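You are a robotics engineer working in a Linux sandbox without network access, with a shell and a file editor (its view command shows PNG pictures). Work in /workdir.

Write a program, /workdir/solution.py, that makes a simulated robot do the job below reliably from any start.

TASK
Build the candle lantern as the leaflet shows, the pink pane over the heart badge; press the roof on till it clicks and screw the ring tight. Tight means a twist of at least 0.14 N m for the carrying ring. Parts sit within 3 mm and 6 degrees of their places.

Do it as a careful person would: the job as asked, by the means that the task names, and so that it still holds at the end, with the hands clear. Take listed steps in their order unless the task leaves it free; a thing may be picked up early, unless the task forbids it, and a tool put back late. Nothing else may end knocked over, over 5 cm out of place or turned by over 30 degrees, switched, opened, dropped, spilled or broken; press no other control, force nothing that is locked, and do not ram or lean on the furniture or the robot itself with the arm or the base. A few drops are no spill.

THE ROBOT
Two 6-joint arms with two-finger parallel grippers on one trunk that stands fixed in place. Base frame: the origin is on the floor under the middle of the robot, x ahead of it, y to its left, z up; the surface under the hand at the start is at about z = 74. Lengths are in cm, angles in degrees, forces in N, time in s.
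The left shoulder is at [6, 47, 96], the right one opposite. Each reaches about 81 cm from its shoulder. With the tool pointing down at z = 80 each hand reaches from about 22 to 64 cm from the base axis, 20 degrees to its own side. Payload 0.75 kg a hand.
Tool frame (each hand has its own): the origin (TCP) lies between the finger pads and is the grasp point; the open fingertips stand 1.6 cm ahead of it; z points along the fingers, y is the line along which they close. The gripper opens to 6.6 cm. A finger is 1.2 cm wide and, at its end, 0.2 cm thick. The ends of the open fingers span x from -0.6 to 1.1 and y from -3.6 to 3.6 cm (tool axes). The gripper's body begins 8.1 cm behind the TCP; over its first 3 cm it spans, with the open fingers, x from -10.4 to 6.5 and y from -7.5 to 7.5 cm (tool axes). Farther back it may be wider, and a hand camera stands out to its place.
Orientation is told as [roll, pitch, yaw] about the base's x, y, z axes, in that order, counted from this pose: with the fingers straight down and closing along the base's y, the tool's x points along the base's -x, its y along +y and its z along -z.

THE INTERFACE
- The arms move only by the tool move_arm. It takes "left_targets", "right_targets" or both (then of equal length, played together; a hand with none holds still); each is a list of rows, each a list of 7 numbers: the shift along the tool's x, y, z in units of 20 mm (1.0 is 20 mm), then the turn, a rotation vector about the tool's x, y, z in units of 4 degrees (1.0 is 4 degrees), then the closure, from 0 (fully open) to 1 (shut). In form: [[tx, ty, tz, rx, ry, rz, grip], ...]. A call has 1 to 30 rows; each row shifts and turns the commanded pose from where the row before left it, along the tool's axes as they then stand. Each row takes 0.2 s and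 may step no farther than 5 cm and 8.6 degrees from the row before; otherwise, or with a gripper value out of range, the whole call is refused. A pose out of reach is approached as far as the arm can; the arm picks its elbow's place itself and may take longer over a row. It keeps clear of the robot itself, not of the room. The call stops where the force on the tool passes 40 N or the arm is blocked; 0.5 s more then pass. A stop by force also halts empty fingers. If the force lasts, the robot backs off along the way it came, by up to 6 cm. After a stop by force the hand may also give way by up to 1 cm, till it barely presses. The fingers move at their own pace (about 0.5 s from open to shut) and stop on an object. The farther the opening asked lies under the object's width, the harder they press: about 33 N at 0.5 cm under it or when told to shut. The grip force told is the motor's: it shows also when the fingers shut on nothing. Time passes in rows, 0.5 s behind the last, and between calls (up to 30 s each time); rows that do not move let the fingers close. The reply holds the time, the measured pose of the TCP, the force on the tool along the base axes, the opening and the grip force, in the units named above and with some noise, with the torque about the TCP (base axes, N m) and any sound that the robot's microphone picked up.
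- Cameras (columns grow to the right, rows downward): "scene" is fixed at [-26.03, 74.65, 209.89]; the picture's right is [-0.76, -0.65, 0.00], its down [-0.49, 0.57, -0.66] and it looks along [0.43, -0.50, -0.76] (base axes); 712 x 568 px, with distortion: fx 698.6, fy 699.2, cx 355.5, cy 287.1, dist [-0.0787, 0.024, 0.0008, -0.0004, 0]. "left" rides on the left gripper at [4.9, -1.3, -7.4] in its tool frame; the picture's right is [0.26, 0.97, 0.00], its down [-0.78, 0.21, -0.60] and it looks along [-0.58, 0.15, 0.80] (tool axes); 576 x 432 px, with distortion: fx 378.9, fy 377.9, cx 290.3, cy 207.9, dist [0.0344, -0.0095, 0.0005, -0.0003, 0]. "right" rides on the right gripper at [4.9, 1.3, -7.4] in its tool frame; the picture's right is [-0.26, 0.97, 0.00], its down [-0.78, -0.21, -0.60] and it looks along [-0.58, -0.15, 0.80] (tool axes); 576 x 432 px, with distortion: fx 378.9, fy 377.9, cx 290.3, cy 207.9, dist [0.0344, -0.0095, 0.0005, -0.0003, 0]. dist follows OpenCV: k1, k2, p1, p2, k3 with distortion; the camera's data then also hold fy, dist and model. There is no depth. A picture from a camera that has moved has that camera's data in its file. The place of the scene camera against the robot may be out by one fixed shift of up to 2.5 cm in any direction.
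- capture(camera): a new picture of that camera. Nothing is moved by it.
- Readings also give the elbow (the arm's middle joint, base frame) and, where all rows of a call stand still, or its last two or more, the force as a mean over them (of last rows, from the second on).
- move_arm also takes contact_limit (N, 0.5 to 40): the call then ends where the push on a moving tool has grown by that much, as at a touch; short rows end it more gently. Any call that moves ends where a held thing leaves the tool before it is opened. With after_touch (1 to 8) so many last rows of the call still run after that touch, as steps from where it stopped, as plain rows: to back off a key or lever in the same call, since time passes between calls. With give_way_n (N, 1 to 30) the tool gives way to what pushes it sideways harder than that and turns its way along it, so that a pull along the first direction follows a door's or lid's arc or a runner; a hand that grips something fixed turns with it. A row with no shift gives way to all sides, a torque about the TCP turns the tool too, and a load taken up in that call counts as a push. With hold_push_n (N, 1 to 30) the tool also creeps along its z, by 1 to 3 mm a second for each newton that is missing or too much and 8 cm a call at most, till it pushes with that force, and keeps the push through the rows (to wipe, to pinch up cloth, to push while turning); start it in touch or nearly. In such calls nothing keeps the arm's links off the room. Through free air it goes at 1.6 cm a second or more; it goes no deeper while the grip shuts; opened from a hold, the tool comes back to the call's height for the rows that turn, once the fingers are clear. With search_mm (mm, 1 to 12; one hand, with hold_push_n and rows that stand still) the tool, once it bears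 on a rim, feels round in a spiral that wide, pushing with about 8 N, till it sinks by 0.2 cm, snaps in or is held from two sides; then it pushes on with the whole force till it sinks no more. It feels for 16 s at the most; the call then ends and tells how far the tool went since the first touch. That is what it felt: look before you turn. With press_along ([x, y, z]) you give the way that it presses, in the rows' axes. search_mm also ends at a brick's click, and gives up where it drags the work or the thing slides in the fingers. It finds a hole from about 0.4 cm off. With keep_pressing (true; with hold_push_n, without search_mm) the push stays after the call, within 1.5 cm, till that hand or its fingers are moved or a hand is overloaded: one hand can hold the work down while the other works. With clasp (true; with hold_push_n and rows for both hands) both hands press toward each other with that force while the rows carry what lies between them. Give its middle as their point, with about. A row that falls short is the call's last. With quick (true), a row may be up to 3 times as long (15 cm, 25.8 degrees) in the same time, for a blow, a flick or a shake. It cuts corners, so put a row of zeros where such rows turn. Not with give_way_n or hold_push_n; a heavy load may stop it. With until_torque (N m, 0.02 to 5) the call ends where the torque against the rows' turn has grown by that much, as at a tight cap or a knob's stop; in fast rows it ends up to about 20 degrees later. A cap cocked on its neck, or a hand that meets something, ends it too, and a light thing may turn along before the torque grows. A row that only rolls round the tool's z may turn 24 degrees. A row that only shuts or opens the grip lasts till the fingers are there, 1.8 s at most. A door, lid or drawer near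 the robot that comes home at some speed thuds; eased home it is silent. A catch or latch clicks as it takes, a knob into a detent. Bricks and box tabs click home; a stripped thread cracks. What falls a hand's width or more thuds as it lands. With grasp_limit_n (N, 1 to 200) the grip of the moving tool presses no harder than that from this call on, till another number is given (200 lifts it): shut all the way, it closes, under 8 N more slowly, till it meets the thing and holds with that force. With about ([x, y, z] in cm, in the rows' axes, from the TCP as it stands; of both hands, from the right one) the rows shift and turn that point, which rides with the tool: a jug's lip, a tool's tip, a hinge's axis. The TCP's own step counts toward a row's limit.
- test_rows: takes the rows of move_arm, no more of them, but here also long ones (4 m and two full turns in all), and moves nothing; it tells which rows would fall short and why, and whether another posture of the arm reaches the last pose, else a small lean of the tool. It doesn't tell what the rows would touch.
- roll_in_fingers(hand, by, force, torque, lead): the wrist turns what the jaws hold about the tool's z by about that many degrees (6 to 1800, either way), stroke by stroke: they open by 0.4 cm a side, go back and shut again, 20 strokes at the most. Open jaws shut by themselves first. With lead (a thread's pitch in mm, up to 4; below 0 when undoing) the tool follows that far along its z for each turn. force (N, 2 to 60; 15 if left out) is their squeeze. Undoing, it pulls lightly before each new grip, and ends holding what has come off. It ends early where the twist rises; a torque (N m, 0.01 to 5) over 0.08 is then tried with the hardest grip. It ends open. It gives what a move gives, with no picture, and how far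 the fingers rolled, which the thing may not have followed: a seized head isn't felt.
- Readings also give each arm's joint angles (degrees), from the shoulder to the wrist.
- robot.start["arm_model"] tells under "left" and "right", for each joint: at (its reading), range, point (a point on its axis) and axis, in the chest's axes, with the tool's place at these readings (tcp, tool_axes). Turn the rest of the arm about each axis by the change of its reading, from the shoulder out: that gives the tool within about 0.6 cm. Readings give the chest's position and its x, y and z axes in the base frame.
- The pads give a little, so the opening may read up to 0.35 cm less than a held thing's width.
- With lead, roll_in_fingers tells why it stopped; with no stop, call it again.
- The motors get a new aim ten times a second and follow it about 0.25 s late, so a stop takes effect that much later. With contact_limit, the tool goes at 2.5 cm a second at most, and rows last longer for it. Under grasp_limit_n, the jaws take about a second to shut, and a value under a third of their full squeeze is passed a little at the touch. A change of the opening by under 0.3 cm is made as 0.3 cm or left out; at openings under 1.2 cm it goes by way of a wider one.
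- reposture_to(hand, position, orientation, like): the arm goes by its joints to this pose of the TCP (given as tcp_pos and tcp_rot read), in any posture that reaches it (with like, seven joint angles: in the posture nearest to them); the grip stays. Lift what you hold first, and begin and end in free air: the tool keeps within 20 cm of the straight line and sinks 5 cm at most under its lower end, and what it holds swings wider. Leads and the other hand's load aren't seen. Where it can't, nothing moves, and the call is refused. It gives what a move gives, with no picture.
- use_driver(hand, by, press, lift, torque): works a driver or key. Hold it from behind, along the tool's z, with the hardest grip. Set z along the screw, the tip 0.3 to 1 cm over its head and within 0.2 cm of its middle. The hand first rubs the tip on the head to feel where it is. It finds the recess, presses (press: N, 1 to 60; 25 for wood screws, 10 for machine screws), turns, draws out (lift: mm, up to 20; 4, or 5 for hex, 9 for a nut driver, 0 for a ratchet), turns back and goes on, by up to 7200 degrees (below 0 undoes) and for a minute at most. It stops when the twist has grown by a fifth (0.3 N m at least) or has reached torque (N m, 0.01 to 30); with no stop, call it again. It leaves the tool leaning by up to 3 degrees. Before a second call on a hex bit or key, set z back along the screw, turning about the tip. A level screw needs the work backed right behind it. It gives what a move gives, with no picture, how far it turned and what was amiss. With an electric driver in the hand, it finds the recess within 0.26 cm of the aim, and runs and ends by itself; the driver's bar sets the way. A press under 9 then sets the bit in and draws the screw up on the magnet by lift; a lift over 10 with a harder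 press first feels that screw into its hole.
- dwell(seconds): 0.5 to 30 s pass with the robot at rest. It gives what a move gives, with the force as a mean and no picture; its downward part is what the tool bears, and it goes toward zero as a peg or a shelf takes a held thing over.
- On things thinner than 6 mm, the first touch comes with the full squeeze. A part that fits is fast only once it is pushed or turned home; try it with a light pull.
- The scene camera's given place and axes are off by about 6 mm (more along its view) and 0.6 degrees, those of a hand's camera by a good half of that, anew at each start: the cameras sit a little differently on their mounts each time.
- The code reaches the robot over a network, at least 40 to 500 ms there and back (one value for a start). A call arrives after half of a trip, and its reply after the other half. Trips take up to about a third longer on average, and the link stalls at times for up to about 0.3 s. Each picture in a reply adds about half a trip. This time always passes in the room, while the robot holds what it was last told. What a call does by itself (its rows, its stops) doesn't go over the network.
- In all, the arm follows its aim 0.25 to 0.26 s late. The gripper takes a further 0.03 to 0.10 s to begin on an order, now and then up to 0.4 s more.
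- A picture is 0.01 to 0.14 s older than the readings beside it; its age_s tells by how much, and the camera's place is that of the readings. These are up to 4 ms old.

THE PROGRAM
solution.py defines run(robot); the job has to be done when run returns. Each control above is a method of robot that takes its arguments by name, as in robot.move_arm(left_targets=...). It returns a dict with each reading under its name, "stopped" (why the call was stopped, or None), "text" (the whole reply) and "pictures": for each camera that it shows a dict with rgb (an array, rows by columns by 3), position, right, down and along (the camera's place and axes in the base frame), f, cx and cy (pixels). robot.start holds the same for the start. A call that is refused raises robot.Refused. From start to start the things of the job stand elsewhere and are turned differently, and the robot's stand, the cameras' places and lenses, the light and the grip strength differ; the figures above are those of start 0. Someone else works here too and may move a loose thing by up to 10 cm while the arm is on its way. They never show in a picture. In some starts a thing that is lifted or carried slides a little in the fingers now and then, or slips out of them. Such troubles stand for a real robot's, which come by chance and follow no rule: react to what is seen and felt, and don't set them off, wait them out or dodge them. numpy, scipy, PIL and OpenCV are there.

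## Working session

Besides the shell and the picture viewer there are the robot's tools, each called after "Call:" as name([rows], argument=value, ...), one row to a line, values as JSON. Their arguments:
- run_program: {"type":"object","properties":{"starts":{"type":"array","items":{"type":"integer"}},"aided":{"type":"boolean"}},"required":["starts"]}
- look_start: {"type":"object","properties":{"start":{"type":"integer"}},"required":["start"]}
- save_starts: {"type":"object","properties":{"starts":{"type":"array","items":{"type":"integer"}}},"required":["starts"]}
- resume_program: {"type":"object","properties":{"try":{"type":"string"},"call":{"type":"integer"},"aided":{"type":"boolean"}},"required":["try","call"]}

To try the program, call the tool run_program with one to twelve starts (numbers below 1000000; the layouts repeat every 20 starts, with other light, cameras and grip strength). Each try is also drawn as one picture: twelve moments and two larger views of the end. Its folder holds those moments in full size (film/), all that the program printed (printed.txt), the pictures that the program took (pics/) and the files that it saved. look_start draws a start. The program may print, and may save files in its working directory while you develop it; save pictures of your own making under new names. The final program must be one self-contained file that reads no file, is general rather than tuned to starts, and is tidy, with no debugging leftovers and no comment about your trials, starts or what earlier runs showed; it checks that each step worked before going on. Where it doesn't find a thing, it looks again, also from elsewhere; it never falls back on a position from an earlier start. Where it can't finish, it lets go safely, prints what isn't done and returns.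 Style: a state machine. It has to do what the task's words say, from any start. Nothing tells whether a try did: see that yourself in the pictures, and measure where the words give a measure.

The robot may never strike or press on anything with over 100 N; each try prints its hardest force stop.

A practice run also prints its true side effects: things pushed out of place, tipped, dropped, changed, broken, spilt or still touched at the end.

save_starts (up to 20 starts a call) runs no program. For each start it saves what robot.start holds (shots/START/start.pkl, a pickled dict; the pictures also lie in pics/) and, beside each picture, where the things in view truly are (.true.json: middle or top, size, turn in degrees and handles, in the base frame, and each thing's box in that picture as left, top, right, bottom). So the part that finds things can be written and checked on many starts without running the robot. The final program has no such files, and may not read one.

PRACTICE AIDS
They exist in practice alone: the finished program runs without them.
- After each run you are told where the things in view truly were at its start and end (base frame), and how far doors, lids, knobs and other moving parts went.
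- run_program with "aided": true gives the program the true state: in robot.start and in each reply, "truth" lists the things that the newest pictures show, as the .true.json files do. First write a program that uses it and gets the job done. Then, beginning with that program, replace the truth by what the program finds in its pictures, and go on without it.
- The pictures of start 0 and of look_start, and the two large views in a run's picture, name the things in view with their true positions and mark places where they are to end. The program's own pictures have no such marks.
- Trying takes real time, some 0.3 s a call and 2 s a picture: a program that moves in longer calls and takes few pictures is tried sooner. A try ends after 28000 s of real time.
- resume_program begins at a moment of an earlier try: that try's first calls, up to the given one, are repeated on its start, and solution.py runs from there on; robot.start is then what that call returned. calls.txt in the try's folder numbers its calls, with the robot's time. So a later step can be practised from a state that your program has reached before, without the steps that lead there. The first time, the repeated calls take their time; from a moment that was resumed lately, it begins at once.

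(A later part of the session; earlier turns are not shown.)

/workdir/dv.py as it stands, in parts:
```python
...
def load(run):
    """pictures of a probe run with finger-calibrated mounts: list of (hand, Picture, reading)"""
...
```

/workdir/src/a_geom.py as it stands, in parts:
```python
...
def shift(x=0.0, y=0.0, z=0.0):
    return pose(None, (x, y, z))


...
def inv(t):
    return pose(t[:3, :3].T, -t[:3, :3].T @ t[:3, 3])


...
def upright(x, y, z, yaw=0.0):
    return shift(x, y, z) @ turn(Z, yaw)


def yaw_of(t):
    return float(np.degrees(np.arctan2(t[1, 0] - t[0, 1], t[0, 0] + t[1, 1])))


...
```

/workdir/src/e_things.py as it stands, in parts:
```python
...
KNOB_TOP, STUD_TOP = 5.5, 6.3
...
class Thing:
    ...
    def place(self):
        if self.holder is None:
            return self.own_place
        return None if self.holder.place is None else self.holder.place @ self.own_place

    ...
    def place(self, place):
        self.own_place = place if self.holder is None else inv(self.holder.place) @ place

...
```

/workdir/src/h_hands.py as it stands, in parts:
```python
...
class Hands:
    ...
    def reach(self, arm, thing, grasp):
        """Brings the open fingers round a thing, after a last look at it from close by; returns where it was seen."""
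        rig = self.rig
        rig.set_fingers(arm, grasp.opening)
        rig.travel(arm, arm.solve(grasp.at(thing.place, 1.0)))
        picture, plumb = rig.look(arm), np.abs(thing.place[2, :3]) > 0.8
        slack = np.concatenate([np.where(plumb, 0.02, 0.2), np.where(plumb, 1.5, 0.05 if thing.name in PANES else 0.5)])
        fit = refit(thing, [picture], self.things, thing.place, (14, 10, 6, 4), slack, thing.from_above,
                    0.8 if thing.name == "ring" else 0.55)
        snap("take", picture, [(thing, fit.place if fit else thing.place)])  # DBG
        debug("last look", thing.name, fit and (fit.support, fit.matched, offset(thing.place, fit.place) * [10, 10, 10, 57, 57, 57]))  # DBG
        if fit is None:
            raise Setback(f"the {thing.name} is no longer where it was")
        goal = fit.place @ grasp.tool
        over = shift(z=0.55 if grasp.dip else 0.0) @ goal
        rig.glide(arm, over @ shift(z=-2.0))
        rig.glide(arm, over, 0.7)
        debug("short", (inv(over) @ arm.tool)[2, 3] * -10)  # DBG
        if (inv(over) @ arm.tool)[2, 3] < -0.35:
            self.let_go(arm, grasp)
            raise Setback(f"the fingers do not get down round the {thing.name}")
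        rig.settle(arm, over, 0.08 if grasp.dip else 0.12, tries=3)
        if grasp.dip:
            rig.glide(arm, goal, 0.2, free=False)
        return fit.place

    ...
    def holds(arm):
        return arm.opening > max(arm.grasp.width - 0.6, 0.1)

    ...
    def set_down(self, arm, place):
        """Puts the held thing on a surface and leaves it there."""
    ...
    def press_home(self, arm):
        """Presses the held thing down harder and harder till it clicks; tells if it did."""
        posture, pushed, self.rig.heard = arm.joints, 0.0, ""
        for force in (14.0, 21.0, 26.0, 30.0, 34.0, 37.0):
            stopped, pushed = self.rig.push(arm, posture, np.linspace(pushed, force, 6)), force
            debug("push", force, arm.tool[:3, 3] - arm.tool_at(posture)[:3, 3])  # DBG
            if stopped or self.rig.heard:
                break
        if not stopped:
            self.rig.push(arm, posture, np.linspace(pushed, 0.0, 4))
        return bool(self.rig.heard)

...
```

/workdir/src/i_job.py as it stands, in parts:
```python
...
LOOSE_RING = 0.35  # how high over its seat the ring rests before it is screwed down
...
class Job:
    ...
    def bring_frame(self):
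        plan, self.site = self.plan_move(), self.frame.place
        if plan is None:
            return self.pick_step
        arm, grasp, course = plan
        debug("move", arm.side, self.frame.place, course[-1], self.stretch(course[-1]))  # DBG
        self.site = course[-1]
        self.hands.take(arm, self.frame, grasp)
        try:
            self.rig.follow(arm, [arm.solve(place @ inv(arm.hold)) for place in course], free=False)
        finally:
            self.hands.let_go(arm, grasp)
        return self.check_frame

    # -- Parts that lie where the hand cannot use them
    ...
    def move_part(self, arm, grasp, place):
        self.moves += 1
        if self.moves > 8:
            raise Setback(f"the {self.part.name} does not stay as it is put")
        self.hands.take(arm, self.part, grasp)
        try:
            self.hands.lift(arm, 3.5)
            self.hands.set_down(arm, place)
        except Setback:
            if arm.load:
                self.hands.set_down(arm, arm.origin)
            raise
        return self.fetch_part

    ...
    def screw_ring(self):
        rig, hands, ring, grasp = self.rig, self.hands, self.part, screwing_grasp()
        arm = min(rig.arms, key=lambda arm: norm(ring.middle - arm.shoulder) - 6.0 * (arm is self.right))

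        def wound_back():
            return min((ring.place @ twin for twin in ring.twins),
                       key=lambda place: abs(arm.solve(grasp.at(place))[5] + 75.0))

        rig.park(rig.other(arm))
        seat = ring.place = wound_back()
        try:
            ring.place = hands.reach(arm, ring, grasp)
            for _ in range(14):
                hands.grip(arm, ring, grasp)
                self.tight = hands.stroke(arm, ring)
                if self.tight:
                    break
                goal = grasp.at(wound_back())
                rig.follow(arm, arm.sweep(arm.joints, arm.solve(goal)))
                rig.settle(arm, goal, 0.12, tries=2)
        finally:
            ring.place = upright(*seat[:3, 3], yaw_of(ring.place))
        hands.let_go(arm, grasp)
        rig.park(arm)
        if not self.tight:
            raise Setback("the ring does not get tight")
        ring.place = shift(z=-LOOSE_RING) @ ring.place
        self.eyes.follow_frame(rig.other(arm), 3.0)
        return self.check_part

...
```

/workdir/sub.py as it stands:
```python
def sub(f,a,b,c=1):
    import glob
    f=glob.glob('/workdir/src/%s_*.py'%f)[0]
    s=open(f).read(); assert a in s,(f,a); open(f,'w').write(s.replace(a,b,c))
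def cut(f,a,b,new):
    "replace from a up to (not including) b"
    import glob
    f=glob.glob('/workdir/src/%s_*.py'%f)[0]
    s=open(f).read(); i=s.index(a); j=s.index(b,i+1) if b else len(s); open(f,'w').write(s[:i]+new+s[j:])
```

```bash
cd /workdir && ls runs/035_start248/ | tr '\n' ' ' | cut -c1-1500; grep -n " push " runs/035_start144/dbg.txt; grep -n -B12 -A12 " push 14" runs/035_start144/dbg.txt | cut -c1-200 | head -60
```

```text
calls.txt dbg.txt film film.png log.pkl pics printed.txt s041a_take.jpg s041a_take.pkl s073a_wick.jpg s073a_wick.pkl s077a_wick.jpg s077a_wick.pkl s082a_take.jpg s082a_take.pkl s101a_wick.jpg s101a_wick.pkl s104a_wick.jpg s104a_wick.pkl s107a_take.jpg s107a_take.pkl s126a_take.jpg s126a_take.pkl s140a_gauge.jpg s140a_gauge.pkl s140b_gauge.jpg s140b_gauge.pkl s140c_gauge.jpg s140c_gauge.pkl s159a_gauge.jpg s159a_gauge.pkl s159b_gauge.jpg s159b_gauge.pkl s166a_take.jpg s166a_take.pkl s183a_gauge.jpg s183a_gauge.pkl s183b_gauge.jpg s183b_gauge.pkl s197a_gauge.jpg s197a_gauge.pkl s197b_gauge.jpg s197b_gauge.pkl s205a_take.jpg s205a_take.pkl s217a_gauge.jpg s217a_gauge.pkl s217b_gauge.jpg s217b_gauge.pkl s246a_gauge.jpg s246a_gauge.pkl s246b_gauge.jpg s246b_gauge.pkl s254a_take.jpg s254a_take.pkl s268a_gauge.jpg s268a_gauge.pkl s268b_gauge.jpg s268b_gauge.pkl s285a_gauge.jpg s285a_gauge.pkl s285b_gauge.jpg s285b_gauge.pkl s293a_take.jpg s293a_take.pkl s307a_gauge.jpg s307a_gauge.pkl s307b_gauge.jpg s307b_gauge.pkl s329a_gauge.jpg s329a_gauge.pkl s329b_gauge.jpg s329b_gauge.pkl s336a_take.jpg s336a_take.pkl s351a_gauge.jpg s351a_gauge.pkl s351b_gauge.jpg s351b_gauge.pkl s351c_gauge.jpg s351c_gauge.pkl s377a_take.jpg s377a_take.pkl s425a_take.jpg s425a_take.pkl s440a_gauge.jpg s440a_gauge.pkl s440b_gauge.jpg s440b_gauge.pkl s440c_gauge.jpg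 s440c_gauge.pkl s451a_gauge.jpg s451a_gauge.pkl s451b_gauge.jpg s451b_gauge.pkl s451c_gauge.jpg s451c_gauge.pkl s459a_gauge.jpg s459a_gauge.pkl s
179:314 792s push 14.00 [-0.1 -0.1 -0.1]
180:315 794s push 21.00 [-0.1 -0.2 -0.1]
181:316 797s push 26.00 [-0.1 -0.3 -0.1]
182:317 799s push 30.00 [-0.1 -0.3 -0.1]
183:318 801s push 34.00 [-0.1 -0.4 -0.1]
185:319 803s push 37.00 [-0.2 -0.5 -0.1]
167-296 754s took [0.1 -0.2 0.2 -0.0 0.0 -0.3]
168-297 756s lifted 4.44
169-297 756s == STATE fit_roof
170-306 775s gauge left 106 0.68 [-0.8 -0.6 -1.0 -0.0 0.1 -0.0] (142 0.93 [0.1 1.1 0.4 0.2 0.0 0.9])
171-306 775s gauge left 101 0.70 [0.5 -1.3 -0.5 -0.0 -0.0 0.5] (149 0.90 [-0.6 1.6 0.8 -0.3 1.1 0.2])
172-306 775s gauge right 0 0.00 [0 0 0 0 0 0] (186 0.78 [-1.1 -0.6 0.3 0.1 0.8 0.7])
173-306 775s gauged [-0.6 1.4 0.5 0.1 0.7 0.5] [0.5 0.6 0.7 0.3 0.3 0.5]
174-311 786s hover [0.8 -0.8 3.4]
175-312 788s sink 0.30 0.48
176-313 790s sink -0.05 0.25
177-313 790s sunk [0.7 1.4 -5.0] True
178-313 790s INSERTED roof 0 [0 0]
179:314 792s push 14.00 [-0.1 -0.1 -0.1]
180-315 794s push 21.00 [-0.1 -0.2 -0.1]
181-316 797s push 26.00 [-0.1 -0.3 -0.1]
182-317 799s push 30.00 [-0.1 -0.3 -0.1]
183-318 801s push 34.00 [-0.1 -0.4 -0.1]
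184-319 803s REPLY move_arm None {'heard': 'snap'}
185-319 803s push 37.00 [-0.2 -0.5 -0.1]
186-324 815s == STATE check_part
187-326 818s sight left (290 0.83) 0.45 True
188-328 823s sight left (289 0.90) 0.49 True
189-329 828s == STATE fetch_part
190-333 837s inspect ring 2 (0.77 252 <34.70 -34.89 74.85 y-140.4 t90.8>)
191-333 837s chosen ring 63.62 <31.92 -32.76 76.29 y-37.1 t153.2> <32.25 -2.93 93.93 y-11.8 t90.0> 0.60
```

```bash
cd /workdir && for r in runs/035_*; do echo -n "${r:9} strokes: "; grep " stroke " $r/dbg.txt | awk '{printf "%s/%s ", int($4), $5}'; echo; echo -n "     tighten: "; grep " tighten " $r/dbg.txt | awk '{printf "%s ", $4}'; echo; done; cat > p3.py <<'EOF'
import pickle, numpy as np
np.set_printoptions(precision=1, suppress=True, linewidth=200)
L=pickle.load(open('runs/035_start144/log.pkl','rb'))
for c,n,k,r in L:
    if 312<=c<=321: print(c, r['right_tcp_pos'], r['right_contact_force'], r['right_torque'], r['right_opening'], r['stopped'])
EOF
python p3.py
```

```text
start105 strokes: 179/0.09 179/0.13 179/0.06 179/0.10 179/0.11 179/0.05 179/0.11 178/0.30 
     tighten: 0.29 0.36 0.31 0.33 0.31 0.33 0.32 0.35 0.52 
start109 strokes: 179/0.09 179/0.08 179/0.03 179/0.05 179/0.10 179/0.11 179/0.07 178/0.29 
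     tighten: 0.26 0.32 0.31 0.31 0.34 0.32 0.32 0.32 0.32 0.39 0.31 0.44 
start110 strokes: 179/0.13 179/0.12 179/0.11 179/0.09 179/0.08 179/0.10 180/0.09 179/0.33 
     tighten: 0.31 0.38 0.33 0.32 0.31 0.32 0.32 0.53 
start111 strokes: 179/0.13 179/0.13 179/0.09 179/0.10 179/0.07 178/0.13 179/0.10 178/0.35 
     tighten: 0.20 0.32 0.34 0.36 0.33 0.34 0.32 0.32 0.33 0.47 
start120 strokes: 179/0.11 179/0.10 179/0.09 179/0.13 179/0.10 179/0.08 179/0.10 179/0.35 
     tighten: 0.30 0.31 0.33 0.36 0.38 0.35 0.37 0.59 
start121 strokes: 179/0.08 179/0.12 179/0.11 179/0.10 179/0.13 179/0.08 179/0.11 178/-0.24 
     tighten: 0.07 0.36 0.32 0.34 0.34 0.34 0.32 0.28 0.36 0.45 
start139 strokes: 179/0.12 179/0.07 179/0.09 179/0.09 179/0.12 179/0.13 179/0.07 179/0.21 22/-0.27 
     tighten: 0.06 0.16 0.39 0.63 
start141 strokes: 179/0.13 179/0.07 179/0.11 179/0.08 179/0.10 179/0.11 179/0.12 179/0.21 26/0.02 
     tighten: 0.29 0.38 0.57 
start144 strokes: 179/0.14 179/0.12 179/0.09 179/0.10 179/0.12 179/0.11 179/0.12 179/0.25 
     tighten: 0.25 0.27 0.29 0.27 0.34 0.31 0.30 0.31 0.33 0.34 0.26 0.34 0.62 
start159 strokes: 179/0.11 179/0.11 179/0.15 179/0.13 179/0.10 179/0.11 179/0.09 175/-0.24 
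     tighten: 0.05 0.19 0.28 0.34 0.32 0.34 0.33 0.31 0.31 0.32 0.31 0.51 
start248 strokes: 179/0.08 179/0.12 179/0.11 179/0.11 179/0.05 179/0.12 179/0.08 179/0.28 
     tighten: 0.29 0.34 0.29 0.30 0.33 0.32 0.34 0.33 0.34 0.35 0.39 0.61 
start268 strokes: 179/0.09 179/0.12 179/0.07 179/0.10 179/0.06 179/0.12 179/0.09 179/0.19 23/-0.04 
     tighten: 0.22 0.36 0.57 
312 [32.67, -2.3, 90.43] [-0.4, -1.1, -1.8] [0.12, -0.01, 0.08] 2.9 None
313 [32.69, -2.24, 90.2] [0.9, 1.4, 1.1] [-0.18, -0.1, 0.04] 2.9 None
314 [32.6, -2.34, 90.14] [5.0, 4.8, 10.6] [-0.22, -0.46, 0.4] 2.9 None
315 [32.55, -2.44, 90.15] [4.8, 0.1, 16.8] [-0.04, -0.54, 0.47] 2.9 None
316 [32.54, -2.49, 90.15] [5.9, 1.4, 22.6] [-0.32, -0.68, 0.52] 2.9 None
317 [32.54, -2.52, 90.16] [9.2, 5.2, 27.5] [-0.6, -0.8, 0.64] 2.9 None
318 [32.54, -2.56, 90.17] [8.6, 5.6, 30.3] [-0.71, -0.88, 0.66] 2.91 None
319 [32.51, -2.68, 90.14] [8.3, 2.5, 33.4] [-0.74, -0.95, 0.73] 2.91 None
320 [32.62, -2.35, 90.07] [-0.9, -0.1, -4.9] [-0.04, 0.16, -0.09] 2.9 None
321 [32.8, -2.19, 90.14] [0.4, 1.9, -0.5] [-0.06, 0.08, -0.07] 4.99 None
```

View /workdir/runs/035_start248/film.png

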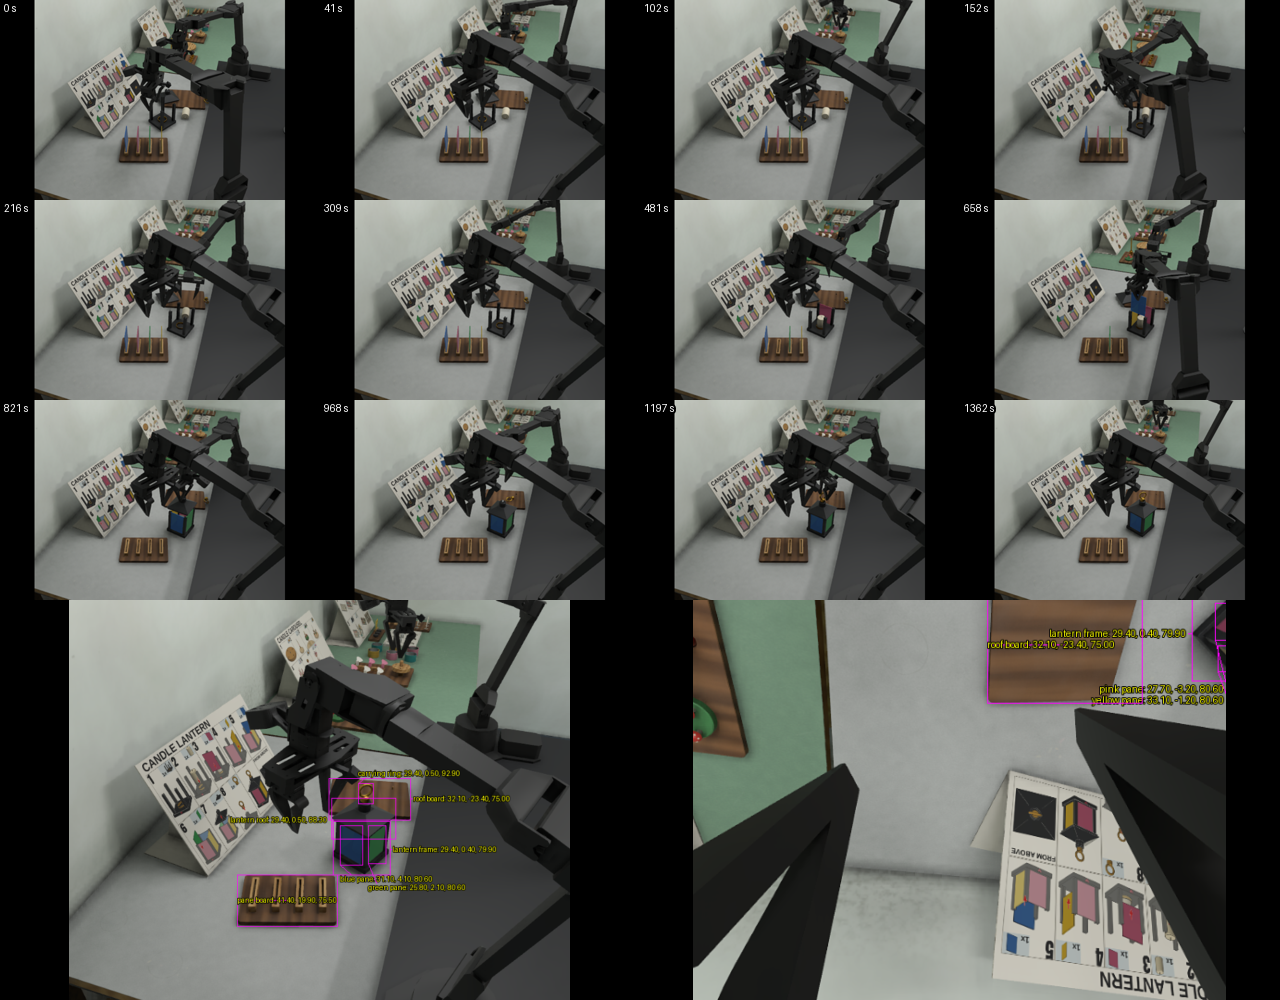

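```bash
cd /workdir && cat > p3.py <<'EOF'
import pickle, numpy as np
np.set_printoptions(precision=1, suppress=True, linewidth=200)
for run,a,b in (('035_start248',377,386),('035_start268',366,377)):
  L=pickle.load(open('runs/%s/log.pkl'%run,'rb'))
  for c,n,k,r in L:
    if a<=c<=b: print(c, r['time_s'], len(k.get('right_targets',[])), r['right_tcp_pos'], r['right_tcp_rot'], r['right_contact_force'], r['right_opening'], r['right_finger_force'], r['stopped'])
  print()
EOF
python p3.py
```

```text
378 905.5 5 [20.49, -24.83, 78.44] [-1.4, -13.3, -175.8] [1.9, 3.4, -1.9] 5.8 0.0 None
379 907.7 7 [19.77, -25.12, 76.52] [-0.8, -13.7, -175.5] [-0.5, -0.6, -2.4] 5.8 0.0 None
380 909.4 4 [19.77, -25.01, 76.53] [-1.1, -13.7, -175.6] [0.4, 1.4, -1.5] 5.8 0.1 None
381 911.6 7 [19.69, -25.02, 76.26] [-1.3, -13.7, -175.5] [0.9, 1.0, -1.8] 5.8 0.0 None
382 913.5 2 [19.7, -25.05, 76.26] [-1.1, -13.6, -175.6] [1.2, 1.3, -0.7] 4.5 33.3 None
383 915.9 7 [19.78, -24.97, 80.19] [-1.3, -13.4, -175.6] [-0.2, 0.9, -1.6] 4.5 33.4 None
384 919.6 18 [32.57, -23.12, 79.53] [8.0, -36.5, 103.9] [0.8, 0.2, 0.2] 0.0 25.8 stopped in row 12 (right hand): the held thing left the tool; the commanded pose is now the measured one
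385 923.6 15 [19.82, -25.35, 78.74] [-0.9, -13.1, -175.4] [-0.2, -0.9, 0.0] 0.0 25.4 None
386 925.0 2 [19.83, -25.35, 78.74] [-0.9, -13.1, -175.4] [-0.6, 0.5, 0.0] 2.01 0.1 None

367 812.8 5 [20.96, -24.52, 78.42] [0.1, -27.2, -174.3] [-2.0, -0.6, 0.1] 5.8 0.1 None
368 814.8 7 [19.9, -24.76, 76.55] [0.4, -27.3, -174.8] [1.6, 1.6, -1.0] 5.8 0.2 None
369 816.3 4 [19.94, -24.87, 76.54] [0.7, -27.2, -174.4] [0.0, -0.6, -1.9] 5.8 0.1 None
370 818.2 6 [19.89, -24.79, 76.08] [0.3, -27.2, -174.6] [-1.3, 0.0, -0.4] 5.8 0.1 None
371 819.4 2 [19.87, -24.8, 76.1] [0.2, -27.2, -174.4] [1.1, 0.7, 0.4] 4.51 32.3 None
372 821.5 7 [19.97, -24.66, 79.66] [-0.1, -26.9, -174.4] [-0.5, -1.1, -0.7] 4.51 31.6 None
373 826.0 19 [38.36, -24.69, 78.88] [27.5, -55.2, 64.6] [0.4, 0.1, -2.0] 4.51 31.9 None
374 827.7 5 [38.61, -25.02, 77.07] [25.8, -55.2, 65.8] [0.4, 0.1, -1.2] 4.51 32.0 None
375 829.6 6 [38.79, -24.87, 76.84] [25.8, -55.8, 66.2] [-2.5, -0.7, 4.1] 4.51 31.7 None
376 830.9 2 [38.75, -24.79, 76.95] [25.9, -56.0, 66.3] [-0.4, -0.1, 3.6] 5.79 0.1 None
377 832.9 7 [39.36, -29.03, 79.71] [25.9, -56.1, 66.4] [1.1, -0.2, -1.4] 5.81 0.1 None
```

```bash
cd /workdir && cat > e1.py <<'EOF'
from sub import *
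sub('h','''        if (inv(over) @ arm.tool)[2, 3] < -0.35:''','''        if (inv(over) @ arm.tool)[2, 3] < (-0.35 if grasp.dip else -0.6):''')
sub('h','''(14.0, 21.0, 26.0, 30.0, 34.0, 37.0):''','''(14.0, 21.0, 26.0, 30.0, 34.0, 37.0, 40.0):''')
sub('i','''        except Setback:
            if arm.load:
                self.hands.set_down(arm, arm.origin)''','''        except Setback:
            if arm.load and self.hands.holds(arm):
                self.hands.set_down(arm, arm.origin)''')
sub('i','''        finally:
            ring.place = upright(*seat[:3, 3], yaw_of(ring.place))
''','''        finally:
            height = self.things["roof"].place[2, 3] + KNOB_TOP + (0.0 if self.tight else LOOSE_RING)
            ring.place = upright(*seat[:2, 3], height, yaw_of(ring.place))
''')
sub('i','''        ring.place = shift(z=-LOOSE_RING) @ ring.place
''','')
EOF
python e1.py && cat src/e_things.py
```

```text
# ----------------------------------------------------------------------------------------------
# The things of the job. Each has its origin in the middle of its foot
# ----------------------------------------------------------------------------------------------
TABLE, BOARD = 74.0, 1.2
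POST_IN, POST_OUT, POST_TOP, FLOOR_TOP, GROOVE = 3.318, 4.494, 11.8, 1.8, 4.05
PANE_HALF, PANE_HEIGHT = 3.65, 10.0
CANDLE_RADIUS, CANDLE_HEIGHT = 1.9, 5.75
KNOB_TOP, STUD_TOP = 5.5, 6.3
LOOP_MIDDLE, LOOP_RADIUS, LOOP_OUTER = 2.8, 1.5, 1.8
CORNERS = [(1, 1), (-1, 1), (-1, -1), (1, -1)]
PANES = ["pink pane", "yellow pane", "blue pane", "green pane"]  # anticlockwise from the heart badge
ORDER = ["candle", *PANES, "roof", "ring"]
WORK_AREA = (16.0, 70.0, -56.0, 50.0)


class Thing:
    """A thing's looks and bulk, the ways it may rest, and where it is as far as that is known."""

    def __init__(self, name, shape, hulls, stances=(), slack=(2, 2, 1, 4, 4, 20), support=0.5, symmetry=1):
        self.name, self.shape, self.body = name, shape, Body(hulls)
        self.from_above = shape  # what of it can be relied on in a last look before it is taken
        self.core = max(shape, key=lambda piece: piece.radius * bool(piece.paint)).middle  # where its paint is
        self.twins = [turn(Z, 360 * k / symmetry) for k in range(symmetry)]
        self.stances, self.slack, self.support = stances, np.array(slack, float), support
        self.holder, self.fitted = None, {}  # what it is fitted to, and the pieces of what is fitted to it
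        self.place, self.done = None, False

    @property
    def place(self):
        if self.holder is None:
            return self.own_place
        return None if self.holder.place is None else self.holder.place @ self.own_place

    @place.setter
    def place(self, place):
        self.own_place = place if self.holder is None else inv(self.holder.place) @ place

    @property
    def outfit(self):
        return [piece for pieces in self.fitted.values() for piece in pieces]

    @property
    def middle(self):
        return apply(self.place, self.body.middle)

    def fit_to(self, holder, place):
        self.holder, self.place = holder, place
        holder.fitted[self.name] = [piece.moved(self.own_place, piece.paint if self.name == "roof" else None)
                                    for piece in self.shape]

    def come_off(self):
        del self.holder.fitted[self.name]
        self.own_place, self.holder = self.place, None


def stances(heights, yaws, tilt=0.0):
    return [upright(0, 0, TABLE + height, yaw) @ turn(X, tilt) for height in heights for yaw in yaws]


def make_frame():
    posts = [box((x * POST_IN, x * POST_OUT), (y * POST_IN, y * POST_OUT), (FLOOR_TOP, POST_TOP)) for x, y in CORNERS]
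    shape = [Piece(rounded_box(5, 5, 0.34, [(0.33, 0), (0, 0.33), (0, 1.51), (0.33, 1.84)]), "black"),
             Piece(lathe([(2.24, FLOOR_TOP), (2.24, 2.52), (2.16, 2.6)]), "brass")]
    hulls = [box((-5, 5), (-5, 5), (0, FLOOR_TOP)), lathe([(2.3, FLOOR_TOP), (2.3, 2.6)], 8)]
    return Thing("frame", shape + [Piece(post, "black") for post in posts], hulls + posts,
                 stances([0], range(0, 90, 15)))


def make_roof():
    skirt = box((-4.8, 4.8), (-4.8, 4.8), (0, 0.75))
    slopes = np.concatenate([box((-5.3, 5.3), (-5.3, 5.3), (0.75, 0.95)), box((-1.45, 1.45), (-1.45, 1.45), (3.2,))])
    knob, stud = [(1.5, 3.2), (1.5, 5.1), (1.12, KNOB_TOP)], [(0.25, KNOB_TOP), (0.25, STUD_TOP)]
    shape = [Piece(slopes, "black"), Piece(skirt, "black"), Piece(lathe(knob), "black"), Piece(lathe(stud, 12), "pale")]
    return Thing("roof", shape, [skirt, slopes, lathe(knob, 12), lathe(stud, 6)],
                 stances([0.8], range(0, 90, 15)), (2, 2, 1.5, 10, 10, 20), 0.6, 4)


def make_ring():
    collar = [(0.94, 0), (0.99, 0.05), (0.99, 1.05), (0.65, 1.35)]
    shape = [Piece(corners, "brass") for corners in [lathe(collar)] + torus(LOOP_RADIUS, 0.28, LOOP_MIDDLE)]
    ring = Thing("ring", shape, [lathe(collar, 12)] + torus(LOOP_RADIUS, 0.3, LOOP_MIDDLE, 10),
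                 stances([1.7], range(0, 360, 20), 102) + stances([BOARD], range(0, 180, 30)),
                 (1.5, 1.5, 1.5, 20, 20, 20), 0.42, 2)
    ring.core = ring.body.middle
    return ring


def make_candle():
    radius, height = CANDLE_RADIUS, CANDLE_HEIGHT
    profile = [(radius - 0.13, 0), (radius, 0.13), (radius, height - 0.13), (radius - 0.13, height)]
    return Thing("candle", [Piece(lathe(profile), "cream")], [lathe(profile[1:3], 12), lathe(profile[::3], 12)],
                 stances([0.6], [0]) + stances([radius + 0.4], range(0, 180, 15), 90), (2, 2, 2, 15, 15, 5),
                 0.55, 24)


def make_pane(name):
    slab, paint = box((-PANE_HALF, PANE_HALF), (-0.15, 0.15), (0, PANE_HEIGHT)), name.split()[0]
    pane = Thing(name, [Piece(slab, paint)], [slab], stances([1.3], range(0, 180, 15)),
                 (2, 2, 1, 0.05, 0.05, 20), symmetry=2)
    pane.from_above = [Piece(slab * (1, 1, 0.002) + (0, 0, 0.998 * PANE_HEIGHT), "glossy " + paint)]
    return pane


def make_board(name, half_x, half_y, fittings):
    top, bulk = (rounded_box(half_x + spare, half_y + spare, 0.8, [(0, 0), (0, BOARD)]) for spare in (0.0, 0.15))
    return Thing(name, [Piece(top, "wood")] + [Piece(corners, None) for corners in fittings], [bulk] + fittings,
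                 stances([0], range(0, 180, 10)), (3, 3, 0.1, 0.3, 0.3, 20), 0.4)


def make_things():
    holders = [box((-4.4, 4.4), (y - 0.8, y + 0.8), (BOARD, 3.0)) for y in (-7.5, -2.5, 2.5, 7.5)]
    pegs = [lathe([(0.3, BOARD), (0.3, 2.1)], 6) + (3.4 * side, -6.2 * side, 0) for side in (1, -1)]
    tent = np.concatenate([box((-21.5, 21.5), (-0.5, 19.3), (0,)), box((-21.5, 21.5), (14.4, 15.4), (27,))])
    beside = box((0, 70), (-40, -7), (0, 20))
    things = [make_frame(), make_roof(), make_ring(), make_candle(), *map(make_pane, PANES),
              make_board("pane board", 7.0, 10.4, holders), make_board("roof board", 8.4, 11.2, pegs),
              Thing("leaflet", [Piece(tent, None)], [tent]),
              Thing("next table", [Piece(beside * (1, 1, 0.01), None)], [beside])]
    return {thing.name: thing for thing in things}


# ----------------------------------------------------------------------------------------------
# Finding the things in pictures
# ----------------------------------------------------------------------------------------------
LEAFLET_PRINTS = {"pink": [(-1.1, 18.3), (7.0, 4.9)], "yellow": [(9.8, 18.5), (10.0, 5.0)], "blue": [(16.7, 19.5)],
                  "green": [(-17.7, 7.7)], "black": [(14.0, 6.0), (18.2, 6.0)]}


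def find_leaflet(pictures):
    """The leaflet's place, from the coloured drawings on its sloping face."""
    best = np.array([60.0, 0.0, -90.0])
    for span, count in (((16, 28, 30), (21, 36, 21)), ((2, 2, 4), (9, 9, 9))):
        axes = [np.linspace(-half, half, number) for half, number in zip(span, count)]
        trials = best + np.stack(np.meshgrid(*axes), -1).reshape(-1, 3)
        cos, sin, score = np.cos(np.radians(trials[:, 2])), np.sin(np.radians(trials[:, 2])), 0.0
        for paint, spots in LEAFLET_PRINTS.items():
            for x, z in np.reshape(np.array(spots)[:, None] + [(0, 0), (0.6, 0.8), (-0.6, -0.8)], (-1, 2)):
                y = 0.5625 * z
                score += np.sqrt(evidence(pictures, paint, np.column_stack([
                    trials[:, 0] + cos * x - sin * y, trials[:, 1] + sin * x + cos * y, 0 * cos + TABLE + z])))
        best = trials[np.argmax(score)]
    return upright(best[0], best[1], TABLE, best[2]) if score.max() > 6.0 else None


def find_table_corner(pictures):
    """The near right corner of the table's top."""
    xs, ys = np.arange(50.0, 10.0, -0.25), np.arange(24.0, -66.0, -1.0)
    points = np.stack(np.meshgrid(xs, ys, [TABLE], indexing="ij"), -1)[:, :, 0]
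    pale = evidence(pictures, "pale", points)
    top = (pale + evidence(pictures, "wood", points))[:, ys > -24].mean(1)
    near = np.argmax(np.cumsum(top - 0.35))
    return shift(xs[near], ys[np.argmax(np.cumsum(np.percentile(pale[:near], 70, axis=0) - 0.35))], TABLE)


def around(point, reach):
    """The area of the table within a reach of a point."""
    return np.repeat(point[:2], 2) + np.array([-reach, reach, -reach, reach])


def others_than(thing, things):
    """The known things apart from one, and from what is fitted to it."""
    return [other for other in things.values() if other.place is not None and thing not in (other, other.holder)]


def scenery_for(thing, things):
    """What may hide a thing, as (shape, place) pairs."""
    return [(other.shape, other.place) for other in others_than(thing, things)] + [(STAND_SHAPE, np.eye(4))]


def crowded(thing, place, things):
    """Whether the thing at a place would stand in the frame or reach well into the table or anything else."""
    if apply(place, thing.body.skin)[:, 2].min() < TABLE - 1.0:
        return True
    for other in others_than(thing, things):
        if other.name == "frame" and norm((apply(place, thing.body.middle) - other.middle)[:2]) < 5.0:
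            return True
        if separation((thing.body, place), (other.body, other.place), 0.0) < -1.0:
            return True
        if "board" in thing.name and "board" in other.name and gap(place, other.place)[0] < 12.0:
            return True
    return False


def refit(thing, pictures, things, guess, reaches=(10, 6, 4, 3, 2), slack=None, shape=None, leniency=1.0):
    """The thing's fit near a guessed place, or None if the pictures do not bear it out."""
    shape, slack = shape or thing.shape + thing.outfit, np.array(thing.slack if slack is None else slack, float)
    fit = fit_shape(pictures, shape, guess, slack, reaches, scenery=scenery_for(thing, things))
    return fit if fit.support > thing.support * leniency and fit.matched > 20 else None


def merit(fit):
    return fit.support * fit.matched ** 0.2


def best_turn(thing, pictures, things, place, pivot, slack=None, leniency=1.0):
    """The best fit of a thing that is turned any way about the upright line through a pivot, or None."""
    fits = [refit(thing, pictures, things, shift(*pivot) @ turn(Z, yaw) @ shift(*-pivot) @ place, (8, 6, 4, 3),
                  slack, leniency=leniency) for yaw in range(0, 360, 30)]
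    return max(filter(None, fits), key=merit, default=None)


def find(thing, pictures, things, area=WORK_AREA, leniency=1.0):
    """The best fit of a thing anywhere in an area, or None."""
    shape, paint, fits = thing.shape + thing.outfit, thing.shape[0].paint, []
    ways = [stance @ turn(Z, yaw) for stance in thing.stances for yaw in range(0, 360 if thing.outfit else 1, 90)]
    height = np.median([apply(stance, thing.core)[2] for stance in thing.stances])
    size = 2 * float(np.median(thing.body.half))
    for seed in seeds(pictures, paint, height, size, area, 5):
        around = seed + 0.3 * size * np.array([(0, 0, 0), X, -X, Y, -Y])
        rated = [(evidence([picture], paint, around).mean(), picture)
                 for picture in pictures if picture.shows(picture.project(around)).all()]
        rated = [(amount / norm(picture.eye - seed), picture) for amount, picture in rated
                 if amount >= 0.15 * max(amount for amount, _ in rated)]
        views = [picture for _, picture in sorted(rated, key=lambda pair: -pair[0])[:4]]
        guesses = [shift(*(seed - apply(stance, thing.core))[:2]) @ stance for stance in ways]
        found = [refit(thing, views, things, guess, (10, 6, 4, 3), leniency=0.7 * leniency) for picture in views[:2]
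                 for score, guess in hunt(picture, shape, guesses, 1.0 + 0.3 * size)[:2] if score > 0.12]
        found = list(filter(None, found))
        if found and thing.name == "ring":
            loop = max(found, key=merit).place
            found.append(best_turn(thing, views, things, loop, apply(loop, LOOP_MIDDLE * Z), leniency=leniency))
        fits += [fit for fit in found
                 if fit and fit.support > thing.support * leniency and not crowded(thing, fit.place, things)]
        if fits and max(fit.support for fit in fits) > 0.8:
            break
    return max(fits, key=merit, default=None)


def find_badge(frame, pictures, things):
    """By how many degrees the frame's axes have to be turned for the heart badge to be on their -y side."""
    scenery, scores = scenery_for(frame, things) + [(frame.shape, frame.place)], []
    for quarter in range(4):
        side = frame.place @ turn(Z, 90 * quarter)
        spot, beside = (apply(side, box(xs, (-5.2,), (0.7, 1.1))) for xs in ((-0.3, 0, 0.3), (-2.2, 2.2)))
        score = 0.0
        for picture in pictures:
            if unit(picture.eye - spot[0]) @ side[:3, 1] < -0.1 and not hidden(spot, picture.eye, scenery).any():
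                score += max(evidence([picture], paint, spot).mean() - evidence([picture], paint, beside).max()
                             for paint in ("pink", "red"))
                if things[PANES[0]].holder:
                    score += evidence([picture], "pink", apply(side, box((-2, 2), (-GROOVE,), (3, 9)))).min()
        scores.append(score)
    best, second = np.sort(scores)[:-3:-1]
    return 90.0 * np.argmax(scores) if best > 0.25 + 2 * max(second, 0.0) else None


def wick_contrast(place, picture):
    """How plainly a picture shows a wick on the top of a candle at a place; negative if that is on its foot."""
    patch = np.stack(np.meshgrid(*[np.linspace(-0.8, 0.8, 25)] * 2, [0.0]), -1)[:, :, 0]
    for sign, end in ((1, place @ shift(z=CANDLE_HEIGHT)), (-1, place)):
        pixels = picture.project(apply(end, patch))
        if sign * unit(picture.eye - end[:3, 3]) @ end[:3, 2] > 0.25 and picture.shows(pixels).all():
            bright = cv2.GaussianBlur(picture.colours(pixels).mean(-1), (0, 0), 0.7)
            return sign * float(np.abs(bright / cv2.medianBlur(bright, 5) - 1).max())
    return 0.0
```

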